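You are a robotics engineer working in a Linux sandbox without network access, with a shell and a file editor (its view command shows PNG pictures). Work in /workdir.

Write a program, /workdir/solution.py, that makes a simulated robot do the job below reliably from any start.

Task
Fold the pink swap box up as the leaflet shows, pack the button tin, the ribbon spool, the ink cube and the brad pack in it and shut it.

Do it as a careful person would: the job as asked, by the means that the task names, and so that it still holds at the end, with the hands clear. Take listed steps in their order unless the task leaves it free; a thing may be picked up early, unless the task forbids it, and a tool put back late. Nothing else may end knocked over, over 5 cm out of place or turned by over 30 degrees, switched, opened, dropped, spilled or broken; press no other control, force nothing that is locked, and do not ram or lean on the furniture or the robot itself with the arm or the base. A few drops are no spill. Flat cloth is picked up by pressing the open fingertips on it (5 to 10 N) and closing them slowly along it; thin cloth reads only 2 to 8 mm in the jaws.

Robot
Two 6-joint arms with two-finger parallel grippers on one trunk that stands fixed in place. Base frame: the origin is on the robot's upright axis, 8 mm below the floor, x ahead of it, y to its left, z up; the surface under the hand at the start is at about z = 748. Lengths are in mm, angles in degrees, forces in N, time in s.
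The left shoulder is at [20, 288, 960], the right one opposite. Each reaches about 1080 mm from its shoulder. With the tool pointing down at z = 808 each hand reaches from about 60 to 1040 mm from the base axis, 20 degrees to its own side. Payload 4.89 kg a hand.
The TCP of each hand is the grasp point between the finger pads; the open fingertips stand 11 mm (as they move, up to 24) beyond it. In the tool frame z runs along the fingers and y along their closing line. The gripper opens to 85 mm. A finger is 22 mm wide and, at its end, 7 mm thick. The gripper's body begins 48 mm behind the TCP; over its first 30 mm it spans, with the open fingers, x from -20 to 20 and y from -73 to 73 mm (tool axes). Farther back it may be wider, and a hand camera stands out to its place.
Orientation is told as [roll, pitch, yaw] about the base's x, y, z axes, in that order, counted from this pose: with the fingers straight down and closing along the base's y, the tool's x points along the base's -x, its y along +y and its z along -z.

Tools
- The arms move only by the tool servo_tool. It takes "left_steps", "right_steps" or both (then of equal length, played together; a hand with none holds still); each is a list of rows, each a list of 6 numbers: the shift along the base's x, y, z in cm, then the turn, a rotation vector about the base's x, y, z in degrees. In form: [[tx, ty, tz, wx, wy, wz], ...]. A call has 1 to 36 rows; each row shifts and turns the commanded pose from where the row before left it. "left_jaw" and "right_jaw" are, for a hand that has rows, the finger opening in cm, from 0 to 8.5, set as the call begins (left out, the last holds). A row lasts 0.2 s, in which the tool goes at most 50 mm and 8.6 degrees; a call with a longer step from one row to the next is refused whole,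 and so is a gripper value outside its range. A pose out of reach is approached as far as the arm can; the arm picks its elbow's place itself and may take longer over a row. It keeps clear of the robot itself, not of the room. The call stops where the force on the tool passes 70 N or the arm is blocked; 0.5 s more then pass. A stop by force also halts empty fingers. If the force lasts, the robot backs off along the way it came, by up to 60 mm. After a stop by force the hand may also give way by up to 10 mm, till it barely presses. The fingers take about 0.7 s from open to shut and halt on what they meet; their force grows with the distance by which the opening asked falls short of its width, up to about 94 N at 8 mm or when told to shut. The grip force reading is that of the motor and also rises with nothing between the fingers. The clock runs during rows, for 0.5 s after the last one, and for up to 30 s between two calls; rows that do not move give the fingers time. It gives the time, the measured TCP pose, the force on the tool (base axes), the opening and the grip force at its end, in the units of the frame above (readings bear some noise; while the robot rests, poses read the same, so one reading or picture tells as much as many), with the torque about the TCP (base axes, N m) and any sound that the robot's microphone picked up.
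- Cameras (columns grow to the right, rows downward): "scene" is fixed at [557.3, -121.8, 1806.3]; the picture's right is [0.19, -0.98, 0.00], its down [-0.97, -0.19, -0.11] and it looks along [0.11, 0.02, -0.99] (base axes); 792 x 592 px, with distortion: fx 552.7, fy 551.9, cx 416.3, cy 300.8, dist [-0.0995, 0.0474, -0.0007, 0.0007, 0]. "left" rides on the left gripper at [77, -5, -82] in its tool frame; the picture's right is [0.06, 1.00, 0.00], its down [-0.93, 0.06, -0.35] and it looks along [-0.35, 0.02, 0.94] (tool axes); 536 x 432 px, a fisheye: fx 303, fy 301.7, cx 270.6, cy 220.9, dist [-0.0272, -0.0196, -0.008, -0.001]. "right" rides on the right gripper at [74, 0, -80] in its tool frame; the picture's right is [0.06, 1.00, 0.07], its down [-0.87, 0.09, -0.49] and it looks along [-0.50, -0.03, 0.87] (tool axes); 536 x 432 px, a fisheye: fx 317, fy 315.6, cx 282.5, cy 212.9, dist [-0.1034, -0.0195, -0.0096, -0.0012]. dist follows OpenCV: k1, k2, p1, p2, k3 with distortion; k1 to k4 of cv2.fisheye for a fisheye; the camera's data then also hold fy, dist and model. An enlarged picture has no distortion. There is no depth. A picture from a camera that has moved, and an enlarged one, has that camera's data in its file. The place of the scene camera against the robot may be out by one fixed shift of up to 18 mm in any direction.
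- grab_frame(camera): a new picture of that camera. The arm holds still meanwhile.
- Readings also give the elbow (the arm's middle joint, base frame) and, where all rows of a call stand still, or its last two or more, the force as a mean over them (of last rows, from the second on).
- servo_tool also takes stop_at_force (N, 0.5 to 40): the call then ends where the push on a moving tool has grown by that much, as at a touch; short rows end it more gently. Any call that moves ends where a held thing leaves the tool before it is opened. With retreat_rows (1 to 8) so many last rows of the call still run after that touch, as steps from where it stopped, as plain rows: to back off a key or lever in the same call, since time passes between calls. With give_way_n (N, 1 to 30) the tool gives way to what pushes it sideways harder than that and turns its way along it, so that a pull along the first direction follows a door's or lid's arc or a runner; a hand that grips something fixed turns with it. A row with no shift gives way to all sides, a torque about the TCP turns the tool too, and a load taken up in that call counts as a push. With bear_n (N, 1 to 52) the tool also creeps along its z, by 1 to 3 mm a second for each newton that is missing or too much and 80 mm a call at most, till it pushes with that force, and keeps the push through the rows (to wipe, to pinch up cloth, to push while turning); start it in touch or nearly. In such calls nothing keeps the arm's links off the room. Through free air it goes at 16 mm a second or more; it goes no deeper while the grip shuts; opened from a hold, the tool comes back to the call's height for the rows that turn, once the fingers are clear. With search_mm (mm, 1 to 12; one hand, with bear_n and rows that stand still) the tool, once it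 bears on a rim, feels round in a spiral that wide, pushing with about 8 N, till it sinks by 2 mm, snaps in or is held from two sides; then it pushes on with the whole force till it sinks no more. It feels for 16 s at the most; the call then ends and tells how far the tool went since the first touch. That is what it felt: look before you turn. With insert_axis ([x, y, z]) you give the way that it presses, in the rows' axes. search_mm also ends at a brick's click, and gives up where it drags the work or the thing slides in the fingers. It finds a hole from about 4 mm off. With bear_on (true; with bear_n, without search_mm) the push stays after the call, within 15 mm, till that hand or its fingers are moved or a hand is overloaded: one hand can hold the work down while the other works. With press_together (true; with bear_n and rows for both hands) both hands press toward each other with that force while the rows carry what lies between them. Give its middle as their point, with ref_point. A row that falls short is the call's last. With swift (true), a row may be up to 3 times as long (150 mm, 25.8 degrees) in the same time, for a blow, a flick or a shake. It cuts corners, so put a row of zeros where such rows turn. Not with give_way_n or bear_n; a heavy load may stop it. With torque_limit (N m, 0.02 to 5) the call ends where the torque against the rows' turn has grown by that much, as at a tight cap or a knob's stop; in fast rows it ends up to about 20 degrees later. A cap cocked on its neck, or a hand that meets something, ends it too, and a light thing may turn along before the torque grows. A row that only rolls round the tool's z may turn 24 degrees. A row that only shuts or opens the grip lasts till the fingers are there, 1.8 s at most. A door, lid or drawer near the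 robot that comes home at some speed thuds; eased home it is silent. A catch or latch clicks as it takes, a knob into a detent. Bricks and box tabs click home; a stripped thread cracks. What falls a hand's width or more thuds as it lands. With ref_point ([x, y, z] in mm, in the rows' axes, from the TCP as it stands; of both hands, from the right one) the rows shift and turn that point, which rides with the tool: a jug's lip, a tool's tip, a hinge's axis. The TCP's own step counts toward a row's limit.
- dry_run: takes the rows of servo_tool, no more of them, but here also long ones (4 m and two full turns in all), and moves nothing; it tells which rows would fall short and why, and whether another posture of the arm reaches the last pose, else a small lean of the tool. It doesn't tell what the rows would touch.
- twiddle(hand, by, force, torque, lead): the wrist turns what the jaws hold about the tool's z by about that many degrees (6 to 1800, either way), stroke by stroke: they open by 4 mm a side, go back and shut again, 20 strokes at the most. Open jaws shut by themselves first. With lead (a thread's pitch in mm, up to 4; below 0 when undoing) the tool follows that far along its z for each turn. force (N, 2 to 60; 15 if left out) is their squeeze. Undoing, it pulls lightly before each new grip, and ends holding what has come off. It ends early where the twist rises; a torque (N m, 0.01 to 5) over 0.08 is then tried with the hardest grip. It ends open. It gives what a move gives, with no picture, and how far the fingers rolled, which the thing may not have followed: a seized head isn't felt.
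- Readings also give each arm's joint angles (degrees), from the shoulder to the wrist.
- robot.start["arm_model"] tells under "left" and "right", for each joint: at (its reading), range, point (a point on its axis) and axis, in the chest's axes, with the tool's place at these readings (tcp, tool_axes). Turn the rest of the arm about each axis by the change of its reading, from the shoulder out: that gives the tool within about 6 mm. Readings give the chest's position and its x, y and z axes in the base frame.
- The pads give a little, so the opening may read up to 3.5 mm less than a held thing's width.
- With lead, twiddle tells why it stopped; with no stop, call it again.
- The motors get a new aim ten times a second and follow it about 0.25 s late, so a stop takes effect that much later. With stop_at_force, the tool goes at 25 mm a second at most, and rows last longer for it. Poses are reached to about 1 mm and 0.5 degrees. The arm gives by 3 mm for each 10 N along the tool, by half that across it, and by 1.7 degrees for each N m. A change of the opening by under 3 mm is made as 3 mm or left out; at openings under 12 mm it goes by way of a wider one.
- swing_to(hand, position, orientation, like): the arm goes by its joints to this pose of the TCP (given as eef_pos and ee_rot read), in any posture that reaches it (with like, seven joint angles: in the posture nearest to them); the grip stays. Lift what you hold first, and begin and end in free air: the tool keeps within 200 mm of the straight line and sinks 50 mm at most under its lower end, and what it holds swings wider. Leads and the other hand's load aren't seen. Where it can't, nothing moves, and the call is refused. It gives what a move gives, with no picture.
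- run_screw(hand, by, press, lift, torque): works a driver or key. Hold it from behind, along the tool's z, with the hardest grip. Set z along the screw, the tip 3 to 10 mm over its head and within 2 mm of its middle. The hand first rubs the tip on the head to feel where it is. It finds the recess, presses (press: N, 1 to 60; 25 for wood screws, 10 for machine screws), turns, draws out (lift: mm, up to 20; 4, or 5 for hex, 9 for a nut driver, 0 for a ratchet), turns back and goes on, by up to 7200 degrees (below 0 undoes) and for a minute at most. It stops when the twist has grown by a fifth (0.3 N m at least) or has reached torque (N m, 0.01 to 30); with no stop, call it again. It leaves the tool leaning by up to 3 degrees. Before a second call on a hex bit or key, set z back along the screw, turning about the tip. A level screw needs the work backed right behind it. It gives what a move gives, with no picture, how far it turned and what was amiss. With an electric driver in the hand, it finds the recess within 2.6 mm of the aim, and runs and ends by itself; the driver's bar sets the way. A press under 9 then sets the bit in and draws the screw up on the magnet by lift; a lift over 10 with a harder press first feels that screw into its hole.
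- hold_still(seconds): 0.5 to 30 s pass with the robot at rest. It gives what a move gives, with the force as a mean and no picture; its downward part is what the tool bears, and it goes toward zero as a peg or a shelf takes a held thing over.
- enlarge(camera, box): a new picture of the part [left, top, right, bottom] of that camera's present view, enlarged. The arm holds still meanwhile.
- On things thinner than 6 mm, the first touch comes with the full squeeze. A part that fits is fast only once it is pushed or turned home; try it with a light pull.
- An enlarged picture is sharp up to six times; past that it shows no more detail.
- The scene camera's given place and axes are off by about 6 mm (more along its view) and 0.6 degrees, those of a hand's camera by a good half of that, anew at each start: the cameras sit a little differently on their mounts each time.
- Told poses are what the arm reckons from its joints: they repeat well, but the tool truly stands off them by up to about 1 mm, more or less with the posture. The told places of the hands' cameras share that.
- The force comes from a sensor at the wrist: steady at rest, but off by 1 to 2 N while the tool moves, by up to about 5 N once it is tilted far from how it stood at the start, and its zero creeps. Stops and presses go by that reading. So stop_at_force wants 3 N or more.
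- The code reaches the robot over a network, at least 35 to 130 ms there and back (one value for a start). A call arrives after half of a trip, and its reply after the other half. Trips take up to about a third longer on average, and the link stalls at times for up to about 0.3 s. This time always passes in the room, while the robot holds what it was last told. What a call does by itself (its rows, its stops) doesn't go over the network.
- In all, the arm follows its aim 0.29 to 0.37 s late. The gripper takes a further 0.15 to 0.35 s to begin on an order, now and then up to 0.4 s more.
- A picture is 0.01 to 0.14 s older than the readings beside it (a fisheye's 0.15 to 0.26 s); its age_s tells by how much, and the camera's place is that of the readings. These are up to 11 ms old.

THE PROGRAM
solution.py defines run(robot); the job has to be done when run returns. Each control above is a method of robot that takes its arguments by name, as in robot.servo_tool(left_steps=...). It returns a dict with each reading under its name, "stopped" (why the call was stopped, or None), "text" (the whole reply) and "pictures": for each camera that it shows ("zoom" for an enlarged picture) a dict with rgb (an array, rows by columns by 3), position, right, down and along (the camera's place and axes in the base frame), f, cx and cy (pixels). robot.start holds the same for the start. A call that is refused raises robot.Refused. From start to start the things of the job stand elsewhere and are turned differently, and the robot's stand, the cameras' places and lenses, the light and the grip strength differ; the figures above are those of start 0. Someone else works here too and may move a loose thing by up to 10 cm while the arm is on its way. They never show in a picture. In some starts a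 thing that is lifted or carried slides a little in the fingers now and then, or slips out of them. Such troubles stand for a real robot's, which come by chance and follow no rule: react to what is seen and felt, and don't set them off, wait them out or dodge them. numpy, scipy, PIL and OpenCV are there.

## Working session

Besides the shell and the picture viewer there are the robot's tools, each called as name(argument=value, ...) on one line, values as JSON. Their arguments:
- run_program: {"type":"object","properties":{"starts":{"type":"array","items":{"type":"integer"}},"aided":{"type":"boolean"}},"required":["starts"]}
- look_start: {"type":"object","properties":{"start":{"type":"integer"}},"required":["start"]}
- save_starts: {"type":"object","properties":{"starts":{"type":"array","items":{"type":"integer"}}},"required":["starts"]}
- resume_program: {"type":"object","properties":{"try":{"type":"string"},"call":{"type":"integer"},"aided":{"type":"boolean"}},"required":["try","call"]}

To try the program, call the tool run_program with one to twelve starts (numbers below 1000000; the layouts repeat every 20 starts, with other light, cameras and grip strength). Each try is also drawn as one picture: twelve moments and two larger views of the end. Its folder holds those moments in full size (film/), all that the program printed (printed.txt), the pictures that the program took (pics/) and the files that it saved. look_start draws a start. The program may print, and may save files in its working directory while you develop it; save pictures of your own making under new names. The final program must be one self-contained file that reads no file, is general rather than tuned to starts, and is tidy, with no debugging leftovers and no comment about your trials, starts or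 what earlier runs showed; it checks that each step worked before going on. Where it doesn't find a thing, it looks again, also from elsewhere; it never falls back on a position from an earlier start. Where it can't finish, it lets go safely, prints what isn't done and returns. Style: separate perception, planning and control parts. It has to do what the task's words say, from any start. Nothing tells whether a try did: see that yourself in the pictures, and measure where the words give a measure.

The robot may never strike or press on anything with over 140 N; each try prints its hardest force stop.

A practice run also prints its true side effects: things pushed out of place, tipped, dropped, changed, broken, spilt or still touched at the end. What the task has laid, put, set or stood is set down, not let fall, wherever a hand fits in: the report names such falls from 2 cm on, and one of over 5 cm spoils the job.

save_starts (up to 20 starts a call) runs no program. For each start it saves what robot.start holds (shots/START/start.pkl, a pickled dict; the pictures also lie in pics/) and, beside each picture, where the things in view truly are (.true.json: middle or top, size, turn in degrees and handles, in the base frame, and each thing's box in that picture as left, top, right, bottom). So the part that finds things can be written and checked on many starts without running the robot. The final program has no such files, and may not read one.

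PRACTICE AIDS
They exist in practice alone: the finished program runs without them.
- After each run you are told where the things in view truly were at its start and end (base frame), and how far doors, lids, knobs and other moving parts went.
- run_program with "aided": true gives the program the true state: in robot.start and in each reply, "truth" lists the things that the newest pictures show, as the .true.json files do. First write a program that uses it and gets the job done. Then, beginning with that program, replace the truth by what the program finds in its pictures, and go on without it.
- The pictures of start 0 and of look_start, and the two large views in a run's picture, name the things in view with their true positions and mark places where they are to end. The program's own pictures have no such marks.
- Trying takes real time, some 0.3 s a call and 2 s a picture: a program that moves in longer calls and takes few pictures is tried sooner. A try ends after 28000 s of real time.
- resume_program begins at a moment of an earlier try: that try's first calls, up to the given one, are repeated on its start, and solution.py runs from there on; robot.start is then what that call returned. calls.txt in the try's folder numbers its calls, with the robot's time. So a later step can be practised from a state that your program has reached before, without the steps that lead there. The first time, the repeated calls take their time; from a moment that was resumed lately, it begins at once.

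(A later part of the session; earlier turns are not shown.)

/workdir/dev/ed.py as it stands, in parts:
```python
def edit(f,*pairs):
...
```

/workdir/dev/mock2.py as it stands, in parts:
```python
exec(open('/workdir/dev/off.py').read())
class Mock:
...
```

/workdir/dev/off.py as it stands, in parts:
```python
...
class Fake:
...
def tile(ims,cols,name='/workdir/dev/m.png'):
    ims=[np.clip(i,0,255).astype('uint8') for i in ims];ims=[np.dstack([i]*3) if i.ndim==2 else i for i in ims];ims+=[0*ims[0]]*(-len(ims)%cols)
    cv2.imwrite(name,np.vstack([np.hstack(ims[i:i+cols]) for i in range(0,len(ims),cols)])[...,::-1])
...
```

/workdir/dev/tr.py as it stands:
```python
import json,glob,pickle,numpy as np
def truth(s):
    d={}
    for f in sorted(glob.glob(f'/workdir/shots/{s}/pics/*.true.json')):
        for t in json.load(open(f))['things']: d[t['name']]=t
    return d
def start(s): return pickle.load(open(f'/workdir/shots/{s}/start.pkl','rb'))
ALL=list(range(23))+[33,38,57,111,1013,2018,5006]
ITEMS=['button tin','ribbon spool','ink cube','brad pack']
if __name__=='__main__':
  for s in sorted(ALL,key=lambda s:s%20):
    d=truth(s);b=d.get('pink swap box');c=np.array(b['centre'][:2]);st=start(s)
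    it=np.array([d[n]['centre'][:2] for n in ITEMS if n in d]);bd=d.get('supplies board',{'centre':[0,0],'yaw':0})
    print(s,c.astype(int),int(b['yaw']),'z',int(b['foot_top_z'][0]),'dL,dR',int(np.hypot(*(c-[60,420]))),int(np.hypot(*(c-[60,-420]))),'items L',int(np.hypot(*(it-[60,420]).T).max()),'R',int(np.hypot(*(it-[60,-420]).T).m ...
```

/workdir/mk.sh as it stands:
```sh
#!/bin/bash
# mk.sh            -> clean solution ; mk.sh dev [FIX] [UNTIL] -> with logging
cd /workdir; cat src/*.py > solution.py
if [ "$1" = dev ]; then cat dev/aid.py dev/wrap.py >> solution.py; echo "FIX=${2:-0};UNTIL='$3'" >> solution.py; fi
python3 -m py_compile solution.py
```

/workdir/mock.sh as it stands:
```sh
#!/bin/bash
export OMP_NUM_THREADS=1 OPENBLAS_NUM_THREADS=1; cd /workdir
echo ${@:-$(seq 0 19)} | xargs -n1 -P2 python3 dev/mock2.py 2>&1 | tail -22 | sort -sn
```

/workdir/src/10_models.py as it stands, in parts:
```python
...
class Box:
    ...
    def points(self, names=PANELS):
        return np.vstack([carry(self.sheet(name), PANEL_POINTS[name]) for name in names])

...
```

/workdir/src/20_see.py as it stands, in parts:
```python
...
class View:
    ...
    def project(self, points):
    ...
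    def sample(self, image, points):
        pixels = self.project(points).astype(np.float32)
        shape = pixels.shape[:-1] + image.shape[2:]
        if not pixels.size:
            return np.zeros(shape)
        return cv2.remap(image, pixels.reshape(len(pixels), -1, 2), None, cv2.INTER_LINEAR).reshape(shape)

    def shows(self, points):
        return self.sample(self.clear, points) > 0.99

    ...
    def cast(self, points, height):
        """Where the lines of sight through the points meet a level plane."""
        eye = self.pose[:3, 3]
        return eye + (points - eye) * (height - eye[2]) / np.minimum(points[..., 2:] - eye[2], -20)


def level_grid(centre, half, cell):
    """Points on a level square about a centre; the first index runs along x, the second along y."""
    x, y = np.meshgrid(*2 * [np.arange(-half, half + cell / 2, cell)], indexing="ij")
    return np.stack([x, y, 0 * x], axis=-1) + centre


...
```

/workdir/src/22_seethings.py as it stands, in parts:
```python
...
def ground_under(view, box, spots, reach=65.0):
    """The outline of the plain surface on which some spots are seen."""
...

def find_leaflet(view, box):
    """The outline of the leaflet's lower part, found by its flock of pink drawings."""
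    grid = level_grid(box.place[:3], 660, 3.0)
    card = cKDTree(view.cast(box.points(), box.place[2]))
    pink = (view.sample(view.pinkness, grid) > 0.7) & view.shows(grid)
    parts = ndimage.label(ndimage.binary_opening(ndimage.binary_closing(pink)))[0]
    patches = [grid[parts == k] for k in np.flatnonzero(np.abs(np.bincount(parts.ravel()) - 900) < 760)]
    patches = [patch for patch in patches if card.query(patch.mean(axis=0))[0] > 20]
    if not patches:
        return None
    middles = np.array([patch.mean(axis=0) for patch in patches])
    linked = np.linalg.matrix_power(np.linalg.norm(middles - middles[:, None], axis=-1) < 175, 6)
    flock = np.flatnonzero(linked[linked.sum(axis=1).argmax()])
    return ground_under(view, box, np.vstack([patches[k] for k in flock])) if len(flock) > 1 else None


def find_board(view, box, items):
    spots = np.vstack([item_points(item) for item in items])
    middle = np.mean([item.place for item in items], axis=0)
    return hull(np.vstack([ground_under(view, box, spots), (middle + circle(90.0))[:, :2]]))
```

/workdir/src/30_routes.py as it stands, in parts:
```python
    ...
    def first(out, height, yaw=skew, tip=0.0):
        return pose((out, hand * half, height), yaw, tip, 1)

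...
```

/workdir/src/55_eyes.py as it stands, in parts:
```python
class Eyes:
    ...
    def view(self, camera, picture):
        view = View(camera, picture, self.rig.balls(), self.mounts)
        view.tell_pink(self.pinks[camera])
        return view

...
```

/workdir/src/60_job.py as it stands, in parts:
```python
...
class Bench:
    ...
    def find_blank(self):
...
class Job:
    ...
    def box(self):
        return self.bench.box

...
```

```bash
cd /workdir && sed -i 's/| tail -22 | sort -sn/| grep -v "^ " | tail -40 | sort -sn/' mock.sh && cat dev/off.py dev/ed.py dev/aid.py dev/wrap.py p.sh rs.sh && time ./mock.sh 38 58 78 34 54 77 25
```

```text
import sys,glob,os;sys.path.insert(0,'/workdir/dev')
for f in sorted(glob.glob('/workdir/src/*.py'))+['/workdir/dev/aid.py']: exec(compile(open(f).read(),f,'exec'))
import tr
class Fake:
    def __init__(s,st): s.start=st
def start_views(n):
    st=tr.start(n);rig=Rig(Fake(st));m={c:np.zeros(6) for c in st['pictures']}
    return [View(c,p,rig.balls(),m) for c,p in st['pictures'].items()],true_box(list(tr.truth(n).values())),rig
def tile(ims,cols,name='/workdir/dev/m.png'):
    ims=[np.clip(i,0,255).astype('uint8') for i in ims];ims=[np.dstack([i]*3) if i.ndim==2 else i for i in ims];ims+=[0*ims[0]]*(-len(ims)%cols)
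    cv2.imwrite(name,np.vstack([np.hstack(ims[i:i+cols]) for i in range(0,len(ims),cols)])[...,::-1])
def load(f):
    d=pickle.load(open(f,'rb'));vs=[]
    for v in d['views']:
        w=View(v['camera'],dict(v['picture'],rgb=cv2.imdecode(v['picture']['rgb'],1)),v['balls'],d['mounts']);w.tell_pink(v['pink']);vs.append(w)
    d['views']=vs;return d
def state(f,n):
    S=pickle.load(open('/workdir/runs/'+f+'.pkl','rb'));job=Job(Fake(tr.start(n)));b=job.bench
    b.box=Box(*S['place']).folded(S['folds']);b.leaflet=S['leaflet'];b.items={i[0]:Item(*i) for i in S['items']};b.board=S['outlines'][-1][0]
    job.planner.furnish(b.box,b.leaflet,b.board);job.planner.ground=S['ground'];return job
def edit(f,*pairs):
    import glob
    f,=glob.glob('/workdir/src/'+f+'*') if '/' not in f else [f]
    s=open(f).read()
    for p in pairs:
        if len(p)==2:
            assert s.count(p[0])==1,(s.count(p[0]),p[0]);s=s.replace(*p)
        else:
            assert s.count(p[0])==1,(s.count(p[0]),p[0]);i=s.index(p[0]);j=s.index(p[1],i) if p[1] else len(s);s=s[:i]+p[2]+s[j:]
    open(f,'w').write(s)
import time,pickle
np.set_printoptions(precision=1,suppress=True,linewidth=200)
TN={'lid flap':'flap','left lid wing':'left wing','right lid wing':'right wing'}
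SHORT={n:''.join(w[0] for w in n.split()) for n in PANELS}
PIV={'back wall':(0,81.5),'front wall':(0,-81.5),'left side':(-91.5,0),'right side':(91.5,0)}
def true_box(tr,z0=None,prev=None):
    A=[];B=[];folds={};y0=None
    for x in tr:
        n=x['name'][14:]
        if x['name']=='pink swap box':A.append((0,0));B.append(x['centre'][:2]);zz=x['foot_top_z'][0];y0=x['yaw'];tl=x['tilt']
        elif n in PIV:A.append(PIV[n]);B.append(x['pivot'][:2])
        if 'moves' in x: folds[TN.get(n,n)]=x['now']
    if y0 is None:
        b=prev.folded(folds);b.seen=folds;b.tilt=-1;return b
    A=np.array(A,float)@[1,1j];B=np.array(B,float)@[1,1j]
    a=np.angle(np.sum((B-B.mean())*np.conj(A-A.mean()))+3300*np.exp(1j*np.radians(y0)));c=B.mean()-A.mean()*np.exp(1j*a)
    b=Box(c.real,c.imag,zz if z0 is None else z0,np.degrees(a))
    if prev: b.folds.update(prev.folds)
    b.folds.update(folds);b.seen=folds;b.tilt=tl
    return b
def show(b,keys=None):
    return '%s t%g '%(b.place,getattr(b,'tilt',0))+' '.join('%s=%.0f'%(SHORT[n],v) for n,v in b.folds.items() if n in getattr(b,'seen',b.folds) and (keys is None or SHORT[n] in keys.split()))
def zoom(robot,P,half,name):
    c=robot.start.setdefault('pictures',{}).get('scene')
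    if c is None: c=robot.start['pictures']['scene']=robot.grab_frame(camera='scene')['pictures']['scene']
    d=np.array(P)-c['position'];z=d@c['along'];u=c['f']*(d@c['right'])/z+c['cx'];v=c['f']*(d@c['down'])/z+c['cy'];k=half*c['f']/z
    r=robot.enlarge(camera='scene',box=[int(max(0,u-k*4/3)),int(max(0,v-k)),int(min(792,u+k*4/3)),int(min(592,v+k))])
    cv2.imwrite(name+'.jpg',r['pictures']['zoom']['rgb'][...,::-1]);return r
def snap(robot,cam,name):
    r=robot.grab_frame(camera=cam);cv2.imwrite(name+'.jpg',r['pictures'][cam]['rgb'][...,::-1]);return r
def patch_start(robot):
    rg=[[-170,170],[-95,112],[0,0],[2,164],[-66,273],[-170,170],[-175,175]]
    robot.start.setdefault('arm_model',{'left':{'point':[[60,420,0]],'range':rg},'right':{'point':[[60,-420,0]],'range':rg}})

LOG=open('log.txt','w',buffering=1);_run=run;STATE={'truth':{},'n':0}
def log(*a,**k): print(*a,file=LOG,**k)
def dump(kind,views,**k):
    STATE['n']+=1
    vs=[dict(camera=v.camera,picture=dict(v.picture,rgb=cv2.imencode('.png',v.picture['rgb'])[1]),balls=v.balls,pink=v.pink) for v in views]
    pickle.dump(dict(views=vs,mounts={c:m.copy() for c,m in views[0].mounts.items()},truth=dict(STATE['truth']),**k),open('%03d_%s.pkl'%(STATE['n'],kind),'wb'))
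class Spy:
    def __init__(s,r): s.r=r;s.start=r.start;s.Refused=r.Refused;s.calls=0
    def __getattr__(s,n):
        def f(**a):
            r=getattr(s.r,n)(**a);s.calls+=1
            if n in('servo_tool','hold_still'): STATE['truth']={}
            STATE['truth'].update({t['name']:t for t in r.get('truth',[])})
            if r.get('stopped') and not 'stop_at_force' in a or 'out of reach' in r['text']: log('\n  STOP@%d'%s.calls,r['stopped'],[l for l in r['text'].splitlines() if 'reach' in l])
            return r
        return f
def fshow(b,t=None):
    old=STATE.get('folds',{});STATE['folds']=dict(b.folds);err={n:v-t.seen[n] for n,v in b.folds.items() if t and n in t.seen and abs(v-t.seen[n])>3.5}
    return ' '.join('%s=%.0f'%(SHORT[n],v)+('(%+.0f)'%err[n] if n in err else '') for n,v in b.folds.items() if abs(v-old.get(n,0))>1.5 or n in err)
def tbox(b): return true_box(list(STATE['truth'].values()),None,b) if STATE['truth'] else None
_track=track_box
def track_box(box,views,scans=(),settled=()):
    dump('look',views,place=box.place,folds=box.folds,scans=scans,settled=settled);f=_track(box,views,scans,settled);t=tbox(box)
    log('\n  L%d'%STATE['n'],f and ('moved %s'%(f.place-box.place).round()[[0,1,3]] if abs(f.place-box.place).max()>4 else '')+(' err %s'%wrap(f.place-t.place) if t and abs(wrap(f.place-t.place)).max()>2 else ''),f and '%.2f'%agreement(f,views),f and fshow(f,t))
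    if FIX and t and (not f or max([abs(f.folds[n]-v) for n,v in t.seen.items() if n not in FRONT[1:]]+[0])>4):
        log('  FIX');f=(f or t).folded(t.seen)
    return f
_find=find_item
def find_item(view,name,centre,half):
    dump('item',[view],name=name,centre=centre,half=half);i=_find(view,name,centre,half);t=STATE['truth'].get(name)
    log(' I%d'%STATE['n'],name[:3],i and (np.r_[(i.place-t['centre'])[:2],(i.yaw-t['yaw']+45)%90-45][:3-SUPPLIES[name].round] if t else i.place[:2]),end='');return i
def spy(cls,name,after):
    f=getattr(cls,name)
    def g(s,*a,**k):
        try: r=f(s,*a,**k)
        except Blocked as e: after(s,'!',*a);raise
        after(s,r,*a);return r
    setattr(cls,name,g)
spy(Rig,'feel',lambda s,r,h,way,un,p:log(' feel %.1fmm %.1fN'%(r@way if not isinstance(r,str) else 0,(un-s.force(h))@way),end=''))
spy(Rig,'press',lambda s,r,h,p,d:log(' press %s %.0fN'%(h[0],s.force(h)[2]),end=''))
spy(Rig,'lower',lambda s,r,h,p,f:log(' lower',r,'%.1fmm'%(s.pose(h)-p)[2,3],end=''))
spy(Rig,'holding',lambda s,r,h:log(' g%.1f/%.0fN'%(s.gap(h),s.now[h+'_grasp_force']),end=''))
_agr=agreement
def agreement(*a): STATE['agr']=_agr(*a);return STATE['agr']
spy(Bench,'glance',lambda s,r,h:log(' gl',r if isinstance(r,str) else '%.1f'%np.linalg.norm((r@s.box.pose-s.box.pose)[:2,3]),'%.2f'%STATE['agr'],end=''))
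spy(Planner,'roomier',lambda s,r,*a:r.any() and log(' room',r[:2],end=''))
spy(Planner,'spin',lambda s,r,b,h,p,m,_:log(' spin',r,m[:2],end=''))
def _follow(s,r,h,route,*n):
    t=tbox(STATE['job'].box);log(' %s:%s'%(h[0],'+'.join(n)),(STATE['job'].box.pose[:3,:3].T@s.force(h)).round().astype(int),show(t,'fw wt iw' if 'rock' in route else 'bw l f').split(']')[1] if t and n and 'put' not in route else '',s.heard[STATE.get('h',0):].replace('heard',''),end='');STATE['h']=len(s.heard)
spy(Rig,'follow',_follow)
def _wait(s,r,t):
    b=STATE['job'].box;t=tbox(b);log(' dwell',*['%.0fN'%np.linalg.norm(s.force(h)) for h in HANDS],*['%s=%.0f'%(SHORT[n],v) for n,v in (t.seen if t else {}).items() if abs(v-b.folds[n])>3],end='')
spy(Rig,'wait',_wait)
_attempt=Job.attempt
def attempt(s,step):
    STATE['job']=s
    def st(k):
        nm=getattr(step,'func',step).__name__;log('\n#',nm,*getattr(step,'args',()),k or '','t=%.0f c%d'%(s.rig.now['t'],s.rig.robot.calls),s.rig.heard[STATE.get('h',0):],end='');STATE['h']=len(s.rig.heard)
        if not k:
            e=s.bench.eyes;pickle.dump(dict(place=s.box.place,folds=s.box.folds,settled=s.bench.settled,sides=s.sides,leaflet=s.bench.leaflet,items=[tuple(i) for i in s.bench.items.values()],mounts=e.mounts,pinks=e.pinks,first={c:dict(v.picture,rgb=v.picture['rgb'].shape) for c,v in e.first.items()},poses=e.first_poses,outlines=s.planner.outlines,ground=s.planner.ground,step=STATE.setdefault('step',0)),open('state_%d.pkl'%s.rig.robot.calls,'wb'));STATE['step']+=1
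        if nm==UNTIL: raise Trouble('enough')
        try: return step(k)
        except Blocked as e: log(' BLOCKED',e);raise
    return _attempt(s,st)
Job.attempt=attempt
def run(robot):
    t=time.time()
    try: _run(Spy(robot))
    except Exception:
        import traceback;print(traceback.format_exc()[-900:])
    log('\nreal',time.time()-t)
#!/bin/bash
d=$(ls -d /workdir/runs/*_start$1 | sort -V | tail -1); echo $d; grep -v '^ *$' $d/log.txt | sed 's/  */ /g;s/\[ /[/g' | cut -c1-400
#!/bin/bash
# rs.sh statefile FIX < main
cd /workdir; ./mk.sh dev ${2:-0}; echo "SAVED='$(base64 -w0 runs/$1.pkl)'" >> solution.py; cat dev/res.py - >> solution.py; python3 -m py_compile solution.py
Traceback (most recent call last):
numpy.exceptions.AxisError: axis 0 is out of bounds for array of dimension 0
34 l37 r35 l39 l38 r38 r39 D[-15  83] r30 r14 D[ -1 -54] l38 l37 S45 S-45 S30 Fr31 Fr37 Fr30 Fr35 l37 | t=440 calls=203 pics=64 cpu=30
38 l23 D[  6 208] l35 l39 r39 l39 l37 l35 l13 r39 r37 S105 S-60 S-15 Fr39 Fr39 Fr36 Fr24 r37 | t=428 calls=196 pics=61 cpu=25
54 l37 r35 l39 l38 r38 r39 D[-16  83] r32 r15 D[ -1 -54] l38 l37 S45 S-45 S30 Fr31 Fr37 Fr30 Fr35 l37 | t=440 calls=203 pics=64 cpu=31
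58 l35 D[  5 208] r35 l39 r39 l39 l37 l35 l13 r39 r37 S105 S-60 S-15 Fr39 Fr39 Fr36 Fr24 r37 | t=430 calls=196 pics=61 cpu=24
77 l35 D[-29 -69] l20 r39 l39 r39 l39 r35 r21 l39 l37 S-255 S120 S135 Fl37 Fl40 Fl39 Fl39 l37 | t=441 calls=196 pics=61 cpu=23
78 l20 D[  5 208] l35 l39 r39 l39 l37 l35 l13 r39 r37 S105 S-60 S-15 Fr39 Fr39 Fr36 Fr23 r37 | t=428 calls=196 pics=61 cpu=24
real	1m25.158s
user	2m42.056s
sys	0m4.696s
```

```bash
cd /workdir && cat > dev/t1.py <<'E'
exec(open('/workdir/dev/off.py').read())
bad=[]
for n in list(range(40))+[54,57,58,77,78,97,111,1013,2018,5006]:
    job=Job(Fake(tr.start(n)));b=job.bench
    try: b.find_blank()
    except Exception as e: print(n,'blank',repr(e)[:60]);continue
    v=b.eyes.first['scene'];l=find_leaflet(v,b.box)
    if l is None: print(n,'no leaflet');bad.append(np.hstack([v.rgb*(0.5+0.5*v.clear[...,None]),np.dstack([255*v.pinkness]*3)]))
tile(bad,1)
E
python3 dev/t1.py
```

```text
25 no leaflet
```

View /workdir/dev/m.png

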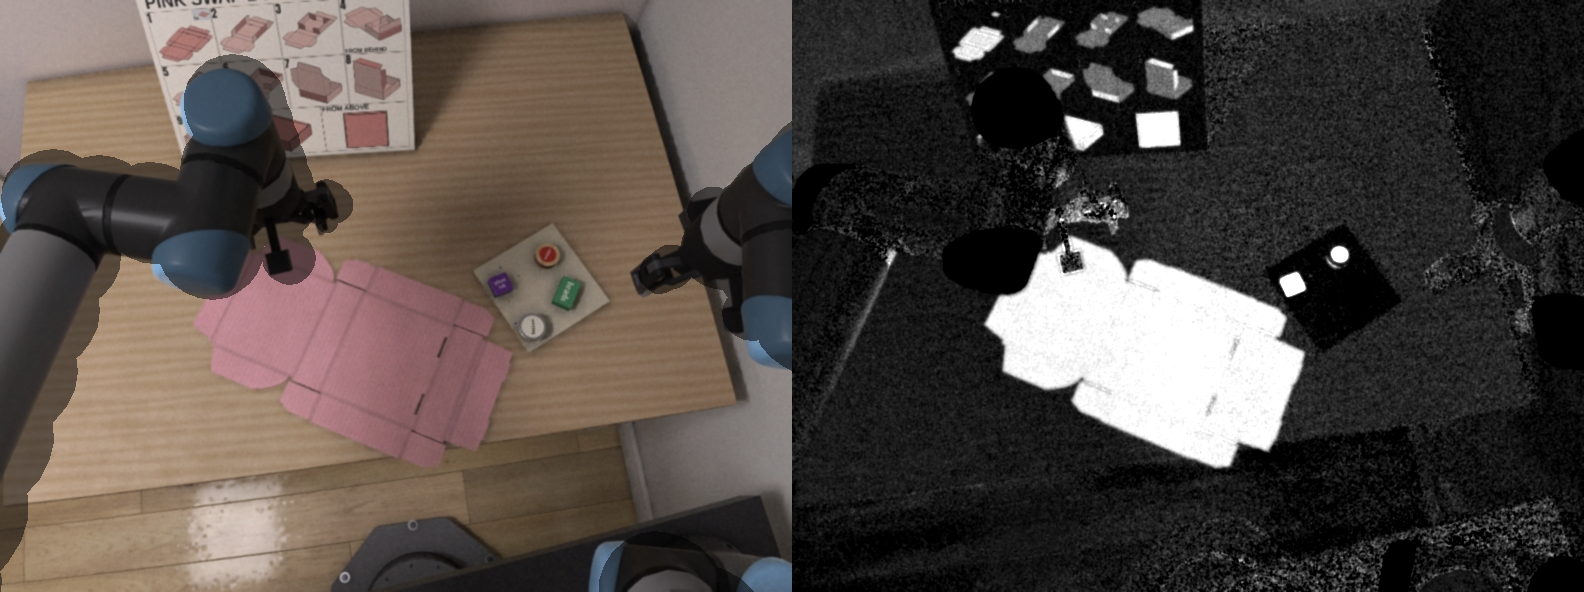

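```bash
cd /workdir && python3 - <<'E'
exec(open('dev/ed.py').read())
edit('22',('def find_leaflet(view, box):','def find_board','''def find_leaflet(view, box):
    """The outline of the leaflet's lower part, found by its flock of pink drawings."""
    grid = level_grid(box.place[:3], 660, 3.0)
    card = cKDTree(view.cast(box.points(), box.place[2]))
    pinkness = view.sample(view.pinkness, grid) * view.shows(grid)
    for level in (0.7, 0.45):
        parts = ndimage.label(ndimage.binary_opening(ndimage.binary_closing(pinkness > level)))[0]
        areas = np.bincount(parts.ravel())
        patches = [grid[parts == k] for k in np.flatnonzero((areas > 140) & (areas < 1660))]
        patches = [patch for patch in patches if card.query(patch.mean(axis=0))[0] > 20]
        middles = np.reshape([patch.mean(axis=0) for patch in patches], (-1, 3))
        linked = np.linalg.matrix_power(np.linalg.norm(middles - middles[:, None], axis=-1) < 175, 6)
        flock = max(map(np.flatnonzero, linked), key=len, default=[])
        if len(flock) > 1:
            return ground_under(view, box, np.vstack([patches[k] for k in flock]))
    return None


'''))
E
cat > dev/t1.py <<'E'
exec(open('/workdir/dev/off.py').read())
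ims=[]
for n in list(range(20,40))+[111,1013,2018,5006]:
    job=Job(Fake(tr.start(n)));b=job.bench
    b.find_blank()
    v=b.eyes.first['scene'];l=find_leaflet(v,b.box)
    if l is None: print(n,'no leaflet');continue
    px=v.project(np.pad(l,((0,0),(0,1)),constant_values=b.table));im=v.picture['rgb'].copy()
    cv2.polylines(im,[px.astype(np.int32)],True,(0,255,0),1)
    c=px.mean(axis=0);x0=int(np.clip(c[0]-170,0,792-340));y0=int(np.clip(px[:,1].max()-200,0,300))
    im=im[y0:y0+220,x0:x0+340].copy();cv2.putText(im,str(n),(2,215),0,.6,(255,255,0),2);ims.append(im)
tile(ims,5)
E
python3 dev/t1.py
```

```text
(no output)
```

View /workdir/dev/m.png

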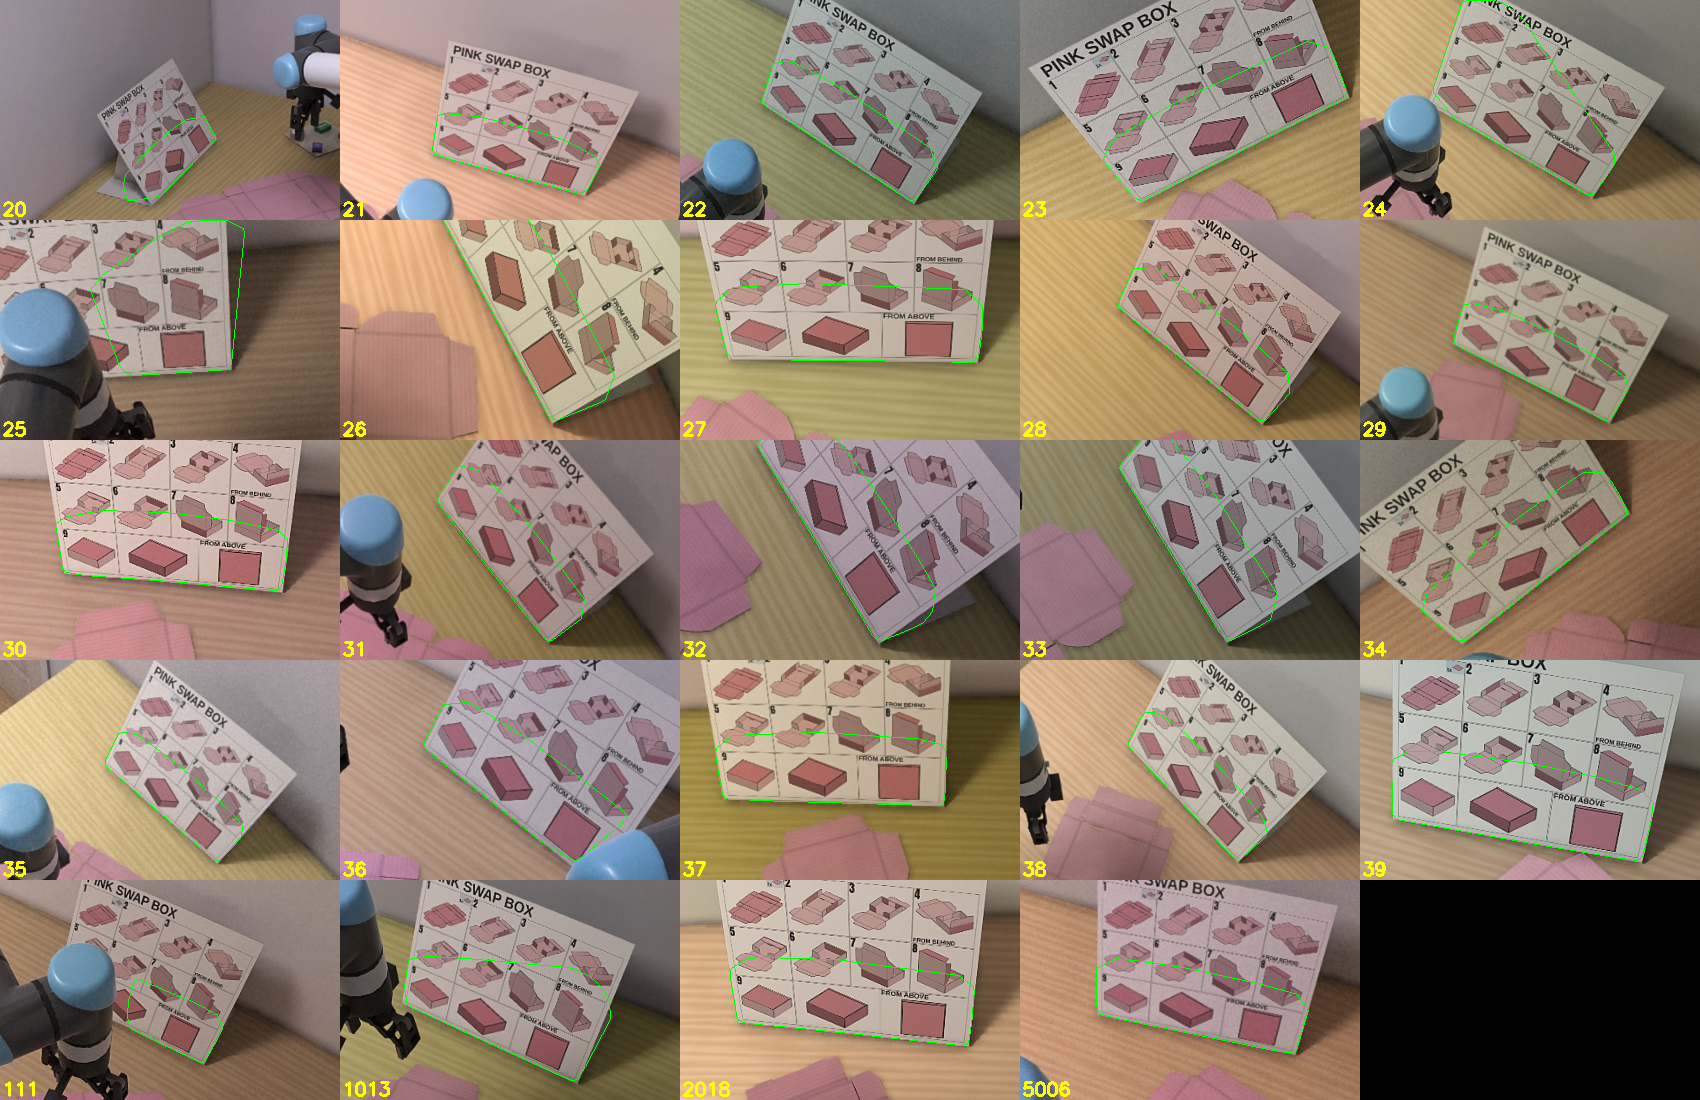

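```bash
cd /workdir && ./mk.sh dev && tail -1 solution.py
```

```text
FIX=0;UNTIL=''
```

run_program(starts=[38,34], aided=true)

```text
start 38: the program ran to its end; ended at 40 s after 37 calls; force stops 0; side effects: none; picture: runs/051_start38/film.png
truly, at the start (base frame, mm): pink swap box middle [780.0, 248.0, 733.0], turned 151.0 degrees; button tin middle [872.0, -94.0, 748.0], turned -65.0 degrees; pink swap box inside top [779.0, 246.0, 735.0], turned 151.0 degrees; ribbon spool middle [911.0, -198.0, 748.0], turned 164.0 degrees; ink cube middle [844.0, -146.0, 748.0], turned -33.0 degrees; brad pack middle [969.0, -108.0, 747.0], turned -52.0 degrees; pink swap box right side middle [677.0, 304.0, 733.0], turned to 0.0 degrees (shut 90.0, open 0.0); pink swap box right back ear middle [626.0, 210.0, 733.0], turned to 0.0 degrees (shut 90.0, open 0.0); pink swap box back wall middle [728.0, 154.0, 733.0], turned to -0.0 degrees (shut 90.0, open 0.0); pink swap box right front ear middle [729.0, 398.0, 733.0], turned to -0.0 degrees (shut 90.0, open 0.0); pink swap box right lid wing middle [585.0, 113.0, 733.0], turned to 0.0 degrees (shut 90.0, open 0.0); pink swap box front wall middle [831.0, 341.0, 733.0], turned to -0.0 degrees (shut 90.0, open 0.0); pink swap box lid middle [679.0, 65.0, 733.0], turned to 0.0 degrees (shut 90.0, open 0.0); pink swap box wall top middle [845.0, 366.0, 733.0], turned to -0.0 degrees (shut 90.0, open 0.0); pink swap box lid flap middle [633.0, -20.0, 733.0], turned to 0.0 degrees (shut 90.0, open 0.0); pink swap box inner wall middle [858.0, 391.0, 733.0], turned to -0.0 degrees (shut 90.0, open 0.0)
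truly, at the end (base frame, mm): pink swap box middle [780.0, 248.0, 734.0], turned 151.0 degrees; button tin middle [872.0, -94.0, 748.0], turned -65.0 degrees; pink swap box inside top [779.0, 246.0, 735.0], turned 151.0 degrees; ribbon spool middle [911.0, -198.0, 748.0], turned 164.0 degrees; ink cube middle [844.0, -146.0, 748.0], turned -33.0 degrees; brad pack middle [969.0, -108.0, 747.0], turned -52.0 degrees; pink swap box lid middle [679.0, 65.0, 734.0], turned to -0.0 degrees (shut 90.0, open 0.0); pink swap box right side middle [677.0, 304.0, 734.0], turned to 0.0 degrees (shut 90.0, open 0.0); pink swap box right lid wing middle [585.0, 113.0, 734.0], turned to 0.0 degrees (shut 90.0, open 0.0); pink swap box lid flap middle [633.0, -20.0, 733.0], turned to -0.0 degrees (shut 90.0, open 0.0); pink swap box back wall middle [728.0, 154.0, 734.0], turned to 0.0 degrees (shut 90.0, open 0.0); pink swap box left lid wing middle [771.0, 11.0, 734.0], turned to 0.0 degrees (shut 90.0, open 0.0); pink swap box right back ear middle [626.0, 210.0, 734.0], turned to 0.0 degrees (shut 90.0, open 0.0); pink swap box right front ear middle [729.0, 398.0, 734.0], turned to -0.0 degrees (shut 90.0, open 0.0); pink swap box left back ear middle [831.0, 98.0, 734.0], turned to 0.0 degrees (shut 90.0, open 0.0); pink swap box front wall middle [831.0, 341.0, 733.0], turned to -0.0 degrees (shut 90.0, open 0.0)
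truly, parts that move: pink swap box right side turns from 90 (shut) to 0 (open) degrees: 0 at the start, 0 to 0 on the way, 0 at the end; pink swap box right back ear turns from 90 (shut) to 0 (open) degrees: 0 at the start, 0 to 0 on the way, 0 at the end; pink swap box back wall turns from 90 (shut) to 0 (open) degrees: -0 at the start, -0 to -0 on the way, 0 at the end; pink swap box right front ear turns from 90 (shut) to 0 (open) degrees: -0 at the start, -0 to -0 on the way, -0 at the end; pink swap box right lid wing turns from 90 (shut) to 0 (open) degrees: 0 at the start, 0 to 0 on the way, 0 at the end; pink swap box front wall turns from 90 (shut) to 0 (open) degrees: -0 at the start, -0 to -0 on the way, -0 at the end; pink swap box lid turns from 90 (shut) to 0 (open) degrees: 0 at the start, 0 to 0 on the way, -0 at the end; pink swap box wall top turns from 90 (shut) to 0 (open) degrees: -0 at the start, -0 to -0 on the way, -0 at the end
Stopped: the arms have no room for it. Not done: raise one side; raise the other side; fold in the left front ear; fold in the left back ear; fold in the right front ear; fold in the right back ear; square the left side; square the right side; raise the front wall; lock the front wall over the ears; raise the back wall; fold the lid's wings and flap; pack the button tin; pack the ribbon spool; pack the ink cube; pack the brad pack; shut the box.

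start 34: the program ran to its end; ended at 633 s after 353 calls; force stops 0; side effects: none; picture: runs/051_start34/film.png
truly, at the start (base frame, mm): pink swap box middle [503.0, -179.0, 750.0], turned -55.0 degrees; button tin middle [374.0, -430.0, 765.0], turned 73.0 degrees; pink swap box inside top [505.0, -178.0, 752.0], turned -55.0 degrees; ribbon spool middle [415.0, -574.0, 765.0], turned -76.0 degrees; ink cube middle [342.0, -563.0, 765.0], turned 160.0 degrees; brad pack middle [440.0, -466.0, 764.0], turned 127.0 degrees; supplies board middle [405.0, -509.0, 752.0], turned -108.0 degrees; pink swap box left back ear middle [525.0, -23.0, 750.0], turned to 0.0 degrees (shut 90.0, open 0.0); pink swap box left lid wing middle [617.0, 28.0, 750.0], turned to 0.0 degrees (shut 90.0, open 0.0); pink swap box right front ear middle [481.0, -336.0, 750.0], turned to -0.0 degrees (shut 90.0, open 0.0); pink swap box back wall middle [591.0, -118.0, 750.0], turned to -0.0 degrees (shut 90.0, open 0.0); pink swap box lid middle [675.0, -61.0, 750.0], turned to 0.0 degrees (shut 90.0, open 0.0); pink swap box left side middle [437.0, -83.0, 750.0], turned to 0.0 degrees (shut 90.0, open 0.0); pink swap box inner wall middle [369.0, -271.0, 750.0], turned to -0.0 degrees (shut 90.0, open 0.0); pink swap box wall top middle [392.0, -256.0, 750.0], turned to -0.0 degrees (shut 90.0, open 0.0); pink swap box front wall middle [416.0, -240.0, 750.0], turned to -0.0 degrees (shut 90.0, open 0.0)
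truly, at the end (base frame, mm): pink swap box middle [544.0, -153.0, 750.0], turned -26.0 degrees; button tin middle [506.0, -167.0, 762.0], turned 17.0 degrees; pink swap box inside top [545.0, -152.0, 752.0], turned -26.0 degrees; ribbon spool middle [534.0, -106.0, 762.0], turned -73.0 degrees; ink cube middle [564.0, -194.0, 762.0], turned -115.0 degrees; brad pack middle [593.0, -133.0, 761.0], turned 64.0 degrees; pink swap box wall top middle [509.0, -224.0, 800.0], turned to 89.5 degrees (shut 90.0, open 0.0); pink swap box left back ear middle [522.0, -55.0, 775.0], turned to 89.5 degrees (shut 90.0, open 0.0); pink swap box left front ear middle [453.0, -196.0, 775.0], turned to 89.6 degrees (shut 90.0, open 0.0); pink swap box front wall middle [508.0, -227.0, 776.0], turned to 89.4 degrees (shut 90.0, open 0.0); pink swap box inner wall middle [511.0, -220.0, 776.0], turned to 89.6 degrees (shut 90.0, open 0.0); pink swap box left lid wing middle [468.0, -112.0, 778.0], turned to 93.1 degrees (shut 90.0, open 0.0); pink swap box lid flap middle [512.0, -217.0, 775.0], turned to 87.2 degrees (shut 90.0, open 0.0); pink swap box left side middle [462.0, -113.0, 776.0], turned to 89.8 degrees (shut 90.0, open 0.0); pink swap box back wall middle [581.0, -80.0, 776.0], turned to 89.1 degrees (shut 90.0, open 0.0); pink swap box lid middle [547.0, -148.0, 798.0], turned to 92.9 degrees (shut 90.0, open 0.0)
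truly, parts that move: pink swap box left back ear turns from 90 (shut) to 0 (open) degrees: 0 at the start, -72.4 to 145.5 on the way, 89.5 at the end; pink swap box left lid wing turns from 90 (shut) to 0 (open) degrees: 0 at the start, 0 to 160.5 on the way, 93.1 at the end; pink swap box right front ear turns from 90 (shut) to 0 (open) degrees: -0 at the start, -73.4 to 143.4 on the way, 89.6 at the end; pink swap box back wall turns from 90 (shut) to 0 (open) degrees: -0 at the start, -0.2 to 90.5 on the way, 89.1 at the end; pink swap box lid turns from 90 (shut) to 0 (open) degrees: 0 at the start, 0 to 92.9 on the way, 92.9 at the end; pink swap box left side turns from 90 (shut) to 0 (open) degrees: 0 at the start, 0 to 159 on the way, 89.8 at the end; pink swap box inner wall turns from 90 (shut) to 0 (open) degrees: -0 at the start, -0 to 107.7 on the way, 89.6 at the end; pink swap box wall top turns from 90 (shut) to 0 (open) degrees: -0 at the start, -0 to 98.3 on the way, 89.5 at the end
The box is folded, packed and shut.
```

```bash
cd /workdir && ./p.sh 38; ./p.sh 34
```

```text
/workdir/runs/051_start38
# get_ready t=0 c0 I1 bra [0.3 -1.2 -0.1] I2 ink [0.3 -1.6 -0.7] I3 rib [-1.2 -0.4] I4 but [-1.2 -1.7]
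 L5 0.92 
 press l 15N
 L6 0.92 
 room [-30. -15.] room [-30. -15.]
# raise_side 0 t=21 c17 room [-30. -15.] BLOCKED the arms have no room for it
 L7 0.96 
# raise_side 0 1 t=27 c21 room [-30. -15.] BLOCKED the arms have no room for it
 L8 0.96 
# raise_side 0 2 t=30 c25 room [-30. -15.] BLOCKED the arms have no room for it
 L9 0.96 
# raise_side 0 3 t=33 c29 room [-30. -15.] BLOCKED the arms have no room for it
 L10 0.97 
# raise_side 0 4 t=36 c33 room [-30. -15.] BLOCKED the arms have no room for it
 L11 0.96 
real 71.14987230300903
/workdir/runs/051_start34
# get_ready t=0 c0 I1 bra [-0.6 -2.5 -0.1] I2 ink [0.1 -2. 0. ] I3 rib [-0.2 -0.8] I4 but [-0.2 -1.1]
 L5 err [-2.9 -1.6 1.2 0.1] 0.87 
 press r 16N
 L6 err [-2.7 -1.5 -0.2 0.1] 0.84 
# raise_side 0 t=21 c17 gl 0.2 0.93 press r 41N feel 0.0mm 4.4N feel -1.0mm 8.0N dwell 10N 41N ls=159 lfe=-72 lbe=-72 l: [0 0 0] 
 L7 0.95 ls=93 lfe=-41 lbe=-39
# raise_side 1 t=61 c37 gl 1.1 0.95 press l 26N feel 0.0mm 4.2N feel 0.0mm 6.6N dwell 25N 12N rs=159 rfe=-73 rbe=-73 r: [-1 0 0] 
 L8 0.95 rs=93 rfe=-41 rbe=-39
# fold_ear left front ear t=96 c55 gl 0.9 0.96 press r 32N dwell 1N 34N lfe=143 ls=84 l: [-1 0 1] 
 L9 0.94 ls=84 lfe=87(+4)
# fold_ear left back ear t=126 c68 gl 0.6 0.95 press r 31N dwell 2N 31N lbe=146 lfe=84 l: [0 1 -1] 
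 L10 0.95 lfe=88(+4) lbe=86
# fold_ear right front ear t=158 c81 gl 0.7 0.94 press l 28N dwell 28N 1N rfe=143 rs=85 lfe=84 r: [0 0 -1] 
 L11 0.92 rs=84 lfe=87(+4) rfe=86
# fold_ear right back ear t=191 c94 gl 0.3 0.94 press l 30N dwell 31N 1N rbe=145 lfe=84 r: [0 0 -1] 
 L12 0.94 lfe=87(+4) rbe=85
# square_side left side t=224 c107 gl 0.2 0.96 press r 36N dwell 14N 37N ls=92 lfe=84 l: [0 0 0] 
 L13 0.94 ls=92 lfe=88(+4)
# square_side right side t=243 c120 gl 0.4 0.96 press l 23N dwell 25N 14N rs=92 lfe=84 r: [-1 0 -1] 
 L14 0.93 rs=93 lfe=87(+4)
# raise_front t=263 c133 room [45. 45.] gl 1.8 0.92 l: [0 0 -1] 
 L15 0.91 ls=90
 gl 0.4 0.88 press l 22N feel -1.2mm 2.4N feel -2.0mm 7.7N dwell 21N 4N iw=11 wt=71 fw=90 rfe=90 lfe=90 rs=88 r: [-1 0 -1] 
 L16 0.94 fw=48 wt=40 iw=5 ls=88 rs=90 lfe=88 rfe=88
# lock_front t=309 c163 gl 0.7 0.92 press l 20N r:near+roll+turn [1 0 5] t0 fw=90 wt=98 iw=39 r:clasp+rock [-2 -2 11] t0 fw=90 wt=70 iw=105 r:squeeze [-2 -1 12] t0 fw=90 wt=69 iw=107 press l 27N r:ease [0 -3 0] t0 fw=90 wt=91 iw=90 : click, click r:open+leave [0 0 -1] t0 fw=89 wt=90 iw=90 
 L17 0.88 fw=90 wt=102(+12) iw=87 ls=90 lfe=81(-8) rfe=82(-8)
# raise_back t=345 c185 room [-45. -15.] gl 1.2 0.73 l: [0 0 0] 
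 L18 0.86 wt=90 iw=90 lfe=90 rfe=90
 gl 1.1 0.96 press r 32N feel 0.0mm 3.5N feel 0.0mm 7.4N dwell 1N 33N bw=70 l: [0 1 0] 
 L19 0.83 bw=28 l=11 f=6 lw=3
# shape_lid t=391 c213 gl 1.3 0.84 press r 32N l: [-2 3 3] 
 L20 0.79 bw=68 l=23 f=-2 rbe=84(-4) lw=-3
 room [45. 15.] spin 45 [45. 15.] l: [0 1 -1] dwell 4N 5N lw=160 l=25 bw=65 rbe=88 r: [-1 1 -1] 
 L21 moved [-2. -5. -1.] 0.85 bw=64 l=26 rbe=84(-4) lw=95
 spin -45 [0. 0.] l: [0 1 -1] dwell 4N 4N rw=154 rbe=88 r: [-1 2 -2] 
 L22 err [-2.6 -1.7 0. 0.1] 0.78 l=23 f=0 rbe=84(-4) rw=90
 spin 30 [0. 0.] l: [0 0 0] 
 L23 0.88 rbe=84(-4)
 press r 29N dwell 5N 31N f=118 l=15 bw=9 l: [-1 0 1] 
 L24 0.92 bw=22 l=9 f=67 rw=92
# pack button tin t=493 c263 I25 but [1.8 2.9] lower False -0.1mm g47.3/0N g44.5/0N g43.7/16N gl 1.5 0.78 g43.7/17N lower True 13.0mm r:leave [-1 0 -1] I26 but [-2.6 1.5]
# pack ribbon spool t=519 c280 I27 rib [0.8 1.2] lower False -0.3mm g43.7/1N g43.7/20N gl 0.9 0.77 g43.7/19N lower True 12.9mm r:leave [-1 0 -1] I28 rib [-0.8 0.9]
# pack ink cube t=545 c296 I29 ink [2.6 1. -1. ] lower False -0.2mm g36.4/0N g35.3/17N gl 0.7 0.75 g35.3/18N lower True 12.3mm r:leave [-1 0 0] I30 ink [0.5 0. 0.6]
# pack brad pack t=570 c312 I31 bra [0.5 -1.4 -0.6] lower False -0.0mm g35.3/0N g33.3/3N g32.8/15N gl 0.6 0.76 g31.9/13N lower True 12.1mm r:leave [-1 0 -1] I32 bra [-0.1 -1.5 -0.6]
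# shut t=595 c329 
 L33 0.92 
 gl 0.5 0.80 press r 6N l:near+swing [1 0 0] t0 bw=87 l=64 f=68 r:near+bend [-2 -4 -2] t0 bw=84 l=67 f=111 
 STOP@343 stopped in row 4 (left hand): the held thing left the tool; the commanded pose is now the measured one []
 r:away [-1 2 -2] t0 bw=87 l=79 f=92 l:down [1 2 1] t0 bw=90 l=88 f=92 r:press [-1 2 0] t0 bw=90 l=92 f=88 l:leave [1 0 -1] t0 l=93 f=87 r:leave [-2 1 -2] t0 bw=89 l=93 f=87 dwell 1N 3N f=87 bw=89 rbe=90 l=93 lbe=90
 L34 0.85 bw=89 l=91 f=67(-21) lbe=86(-4)
real 1151.6195540428162
```

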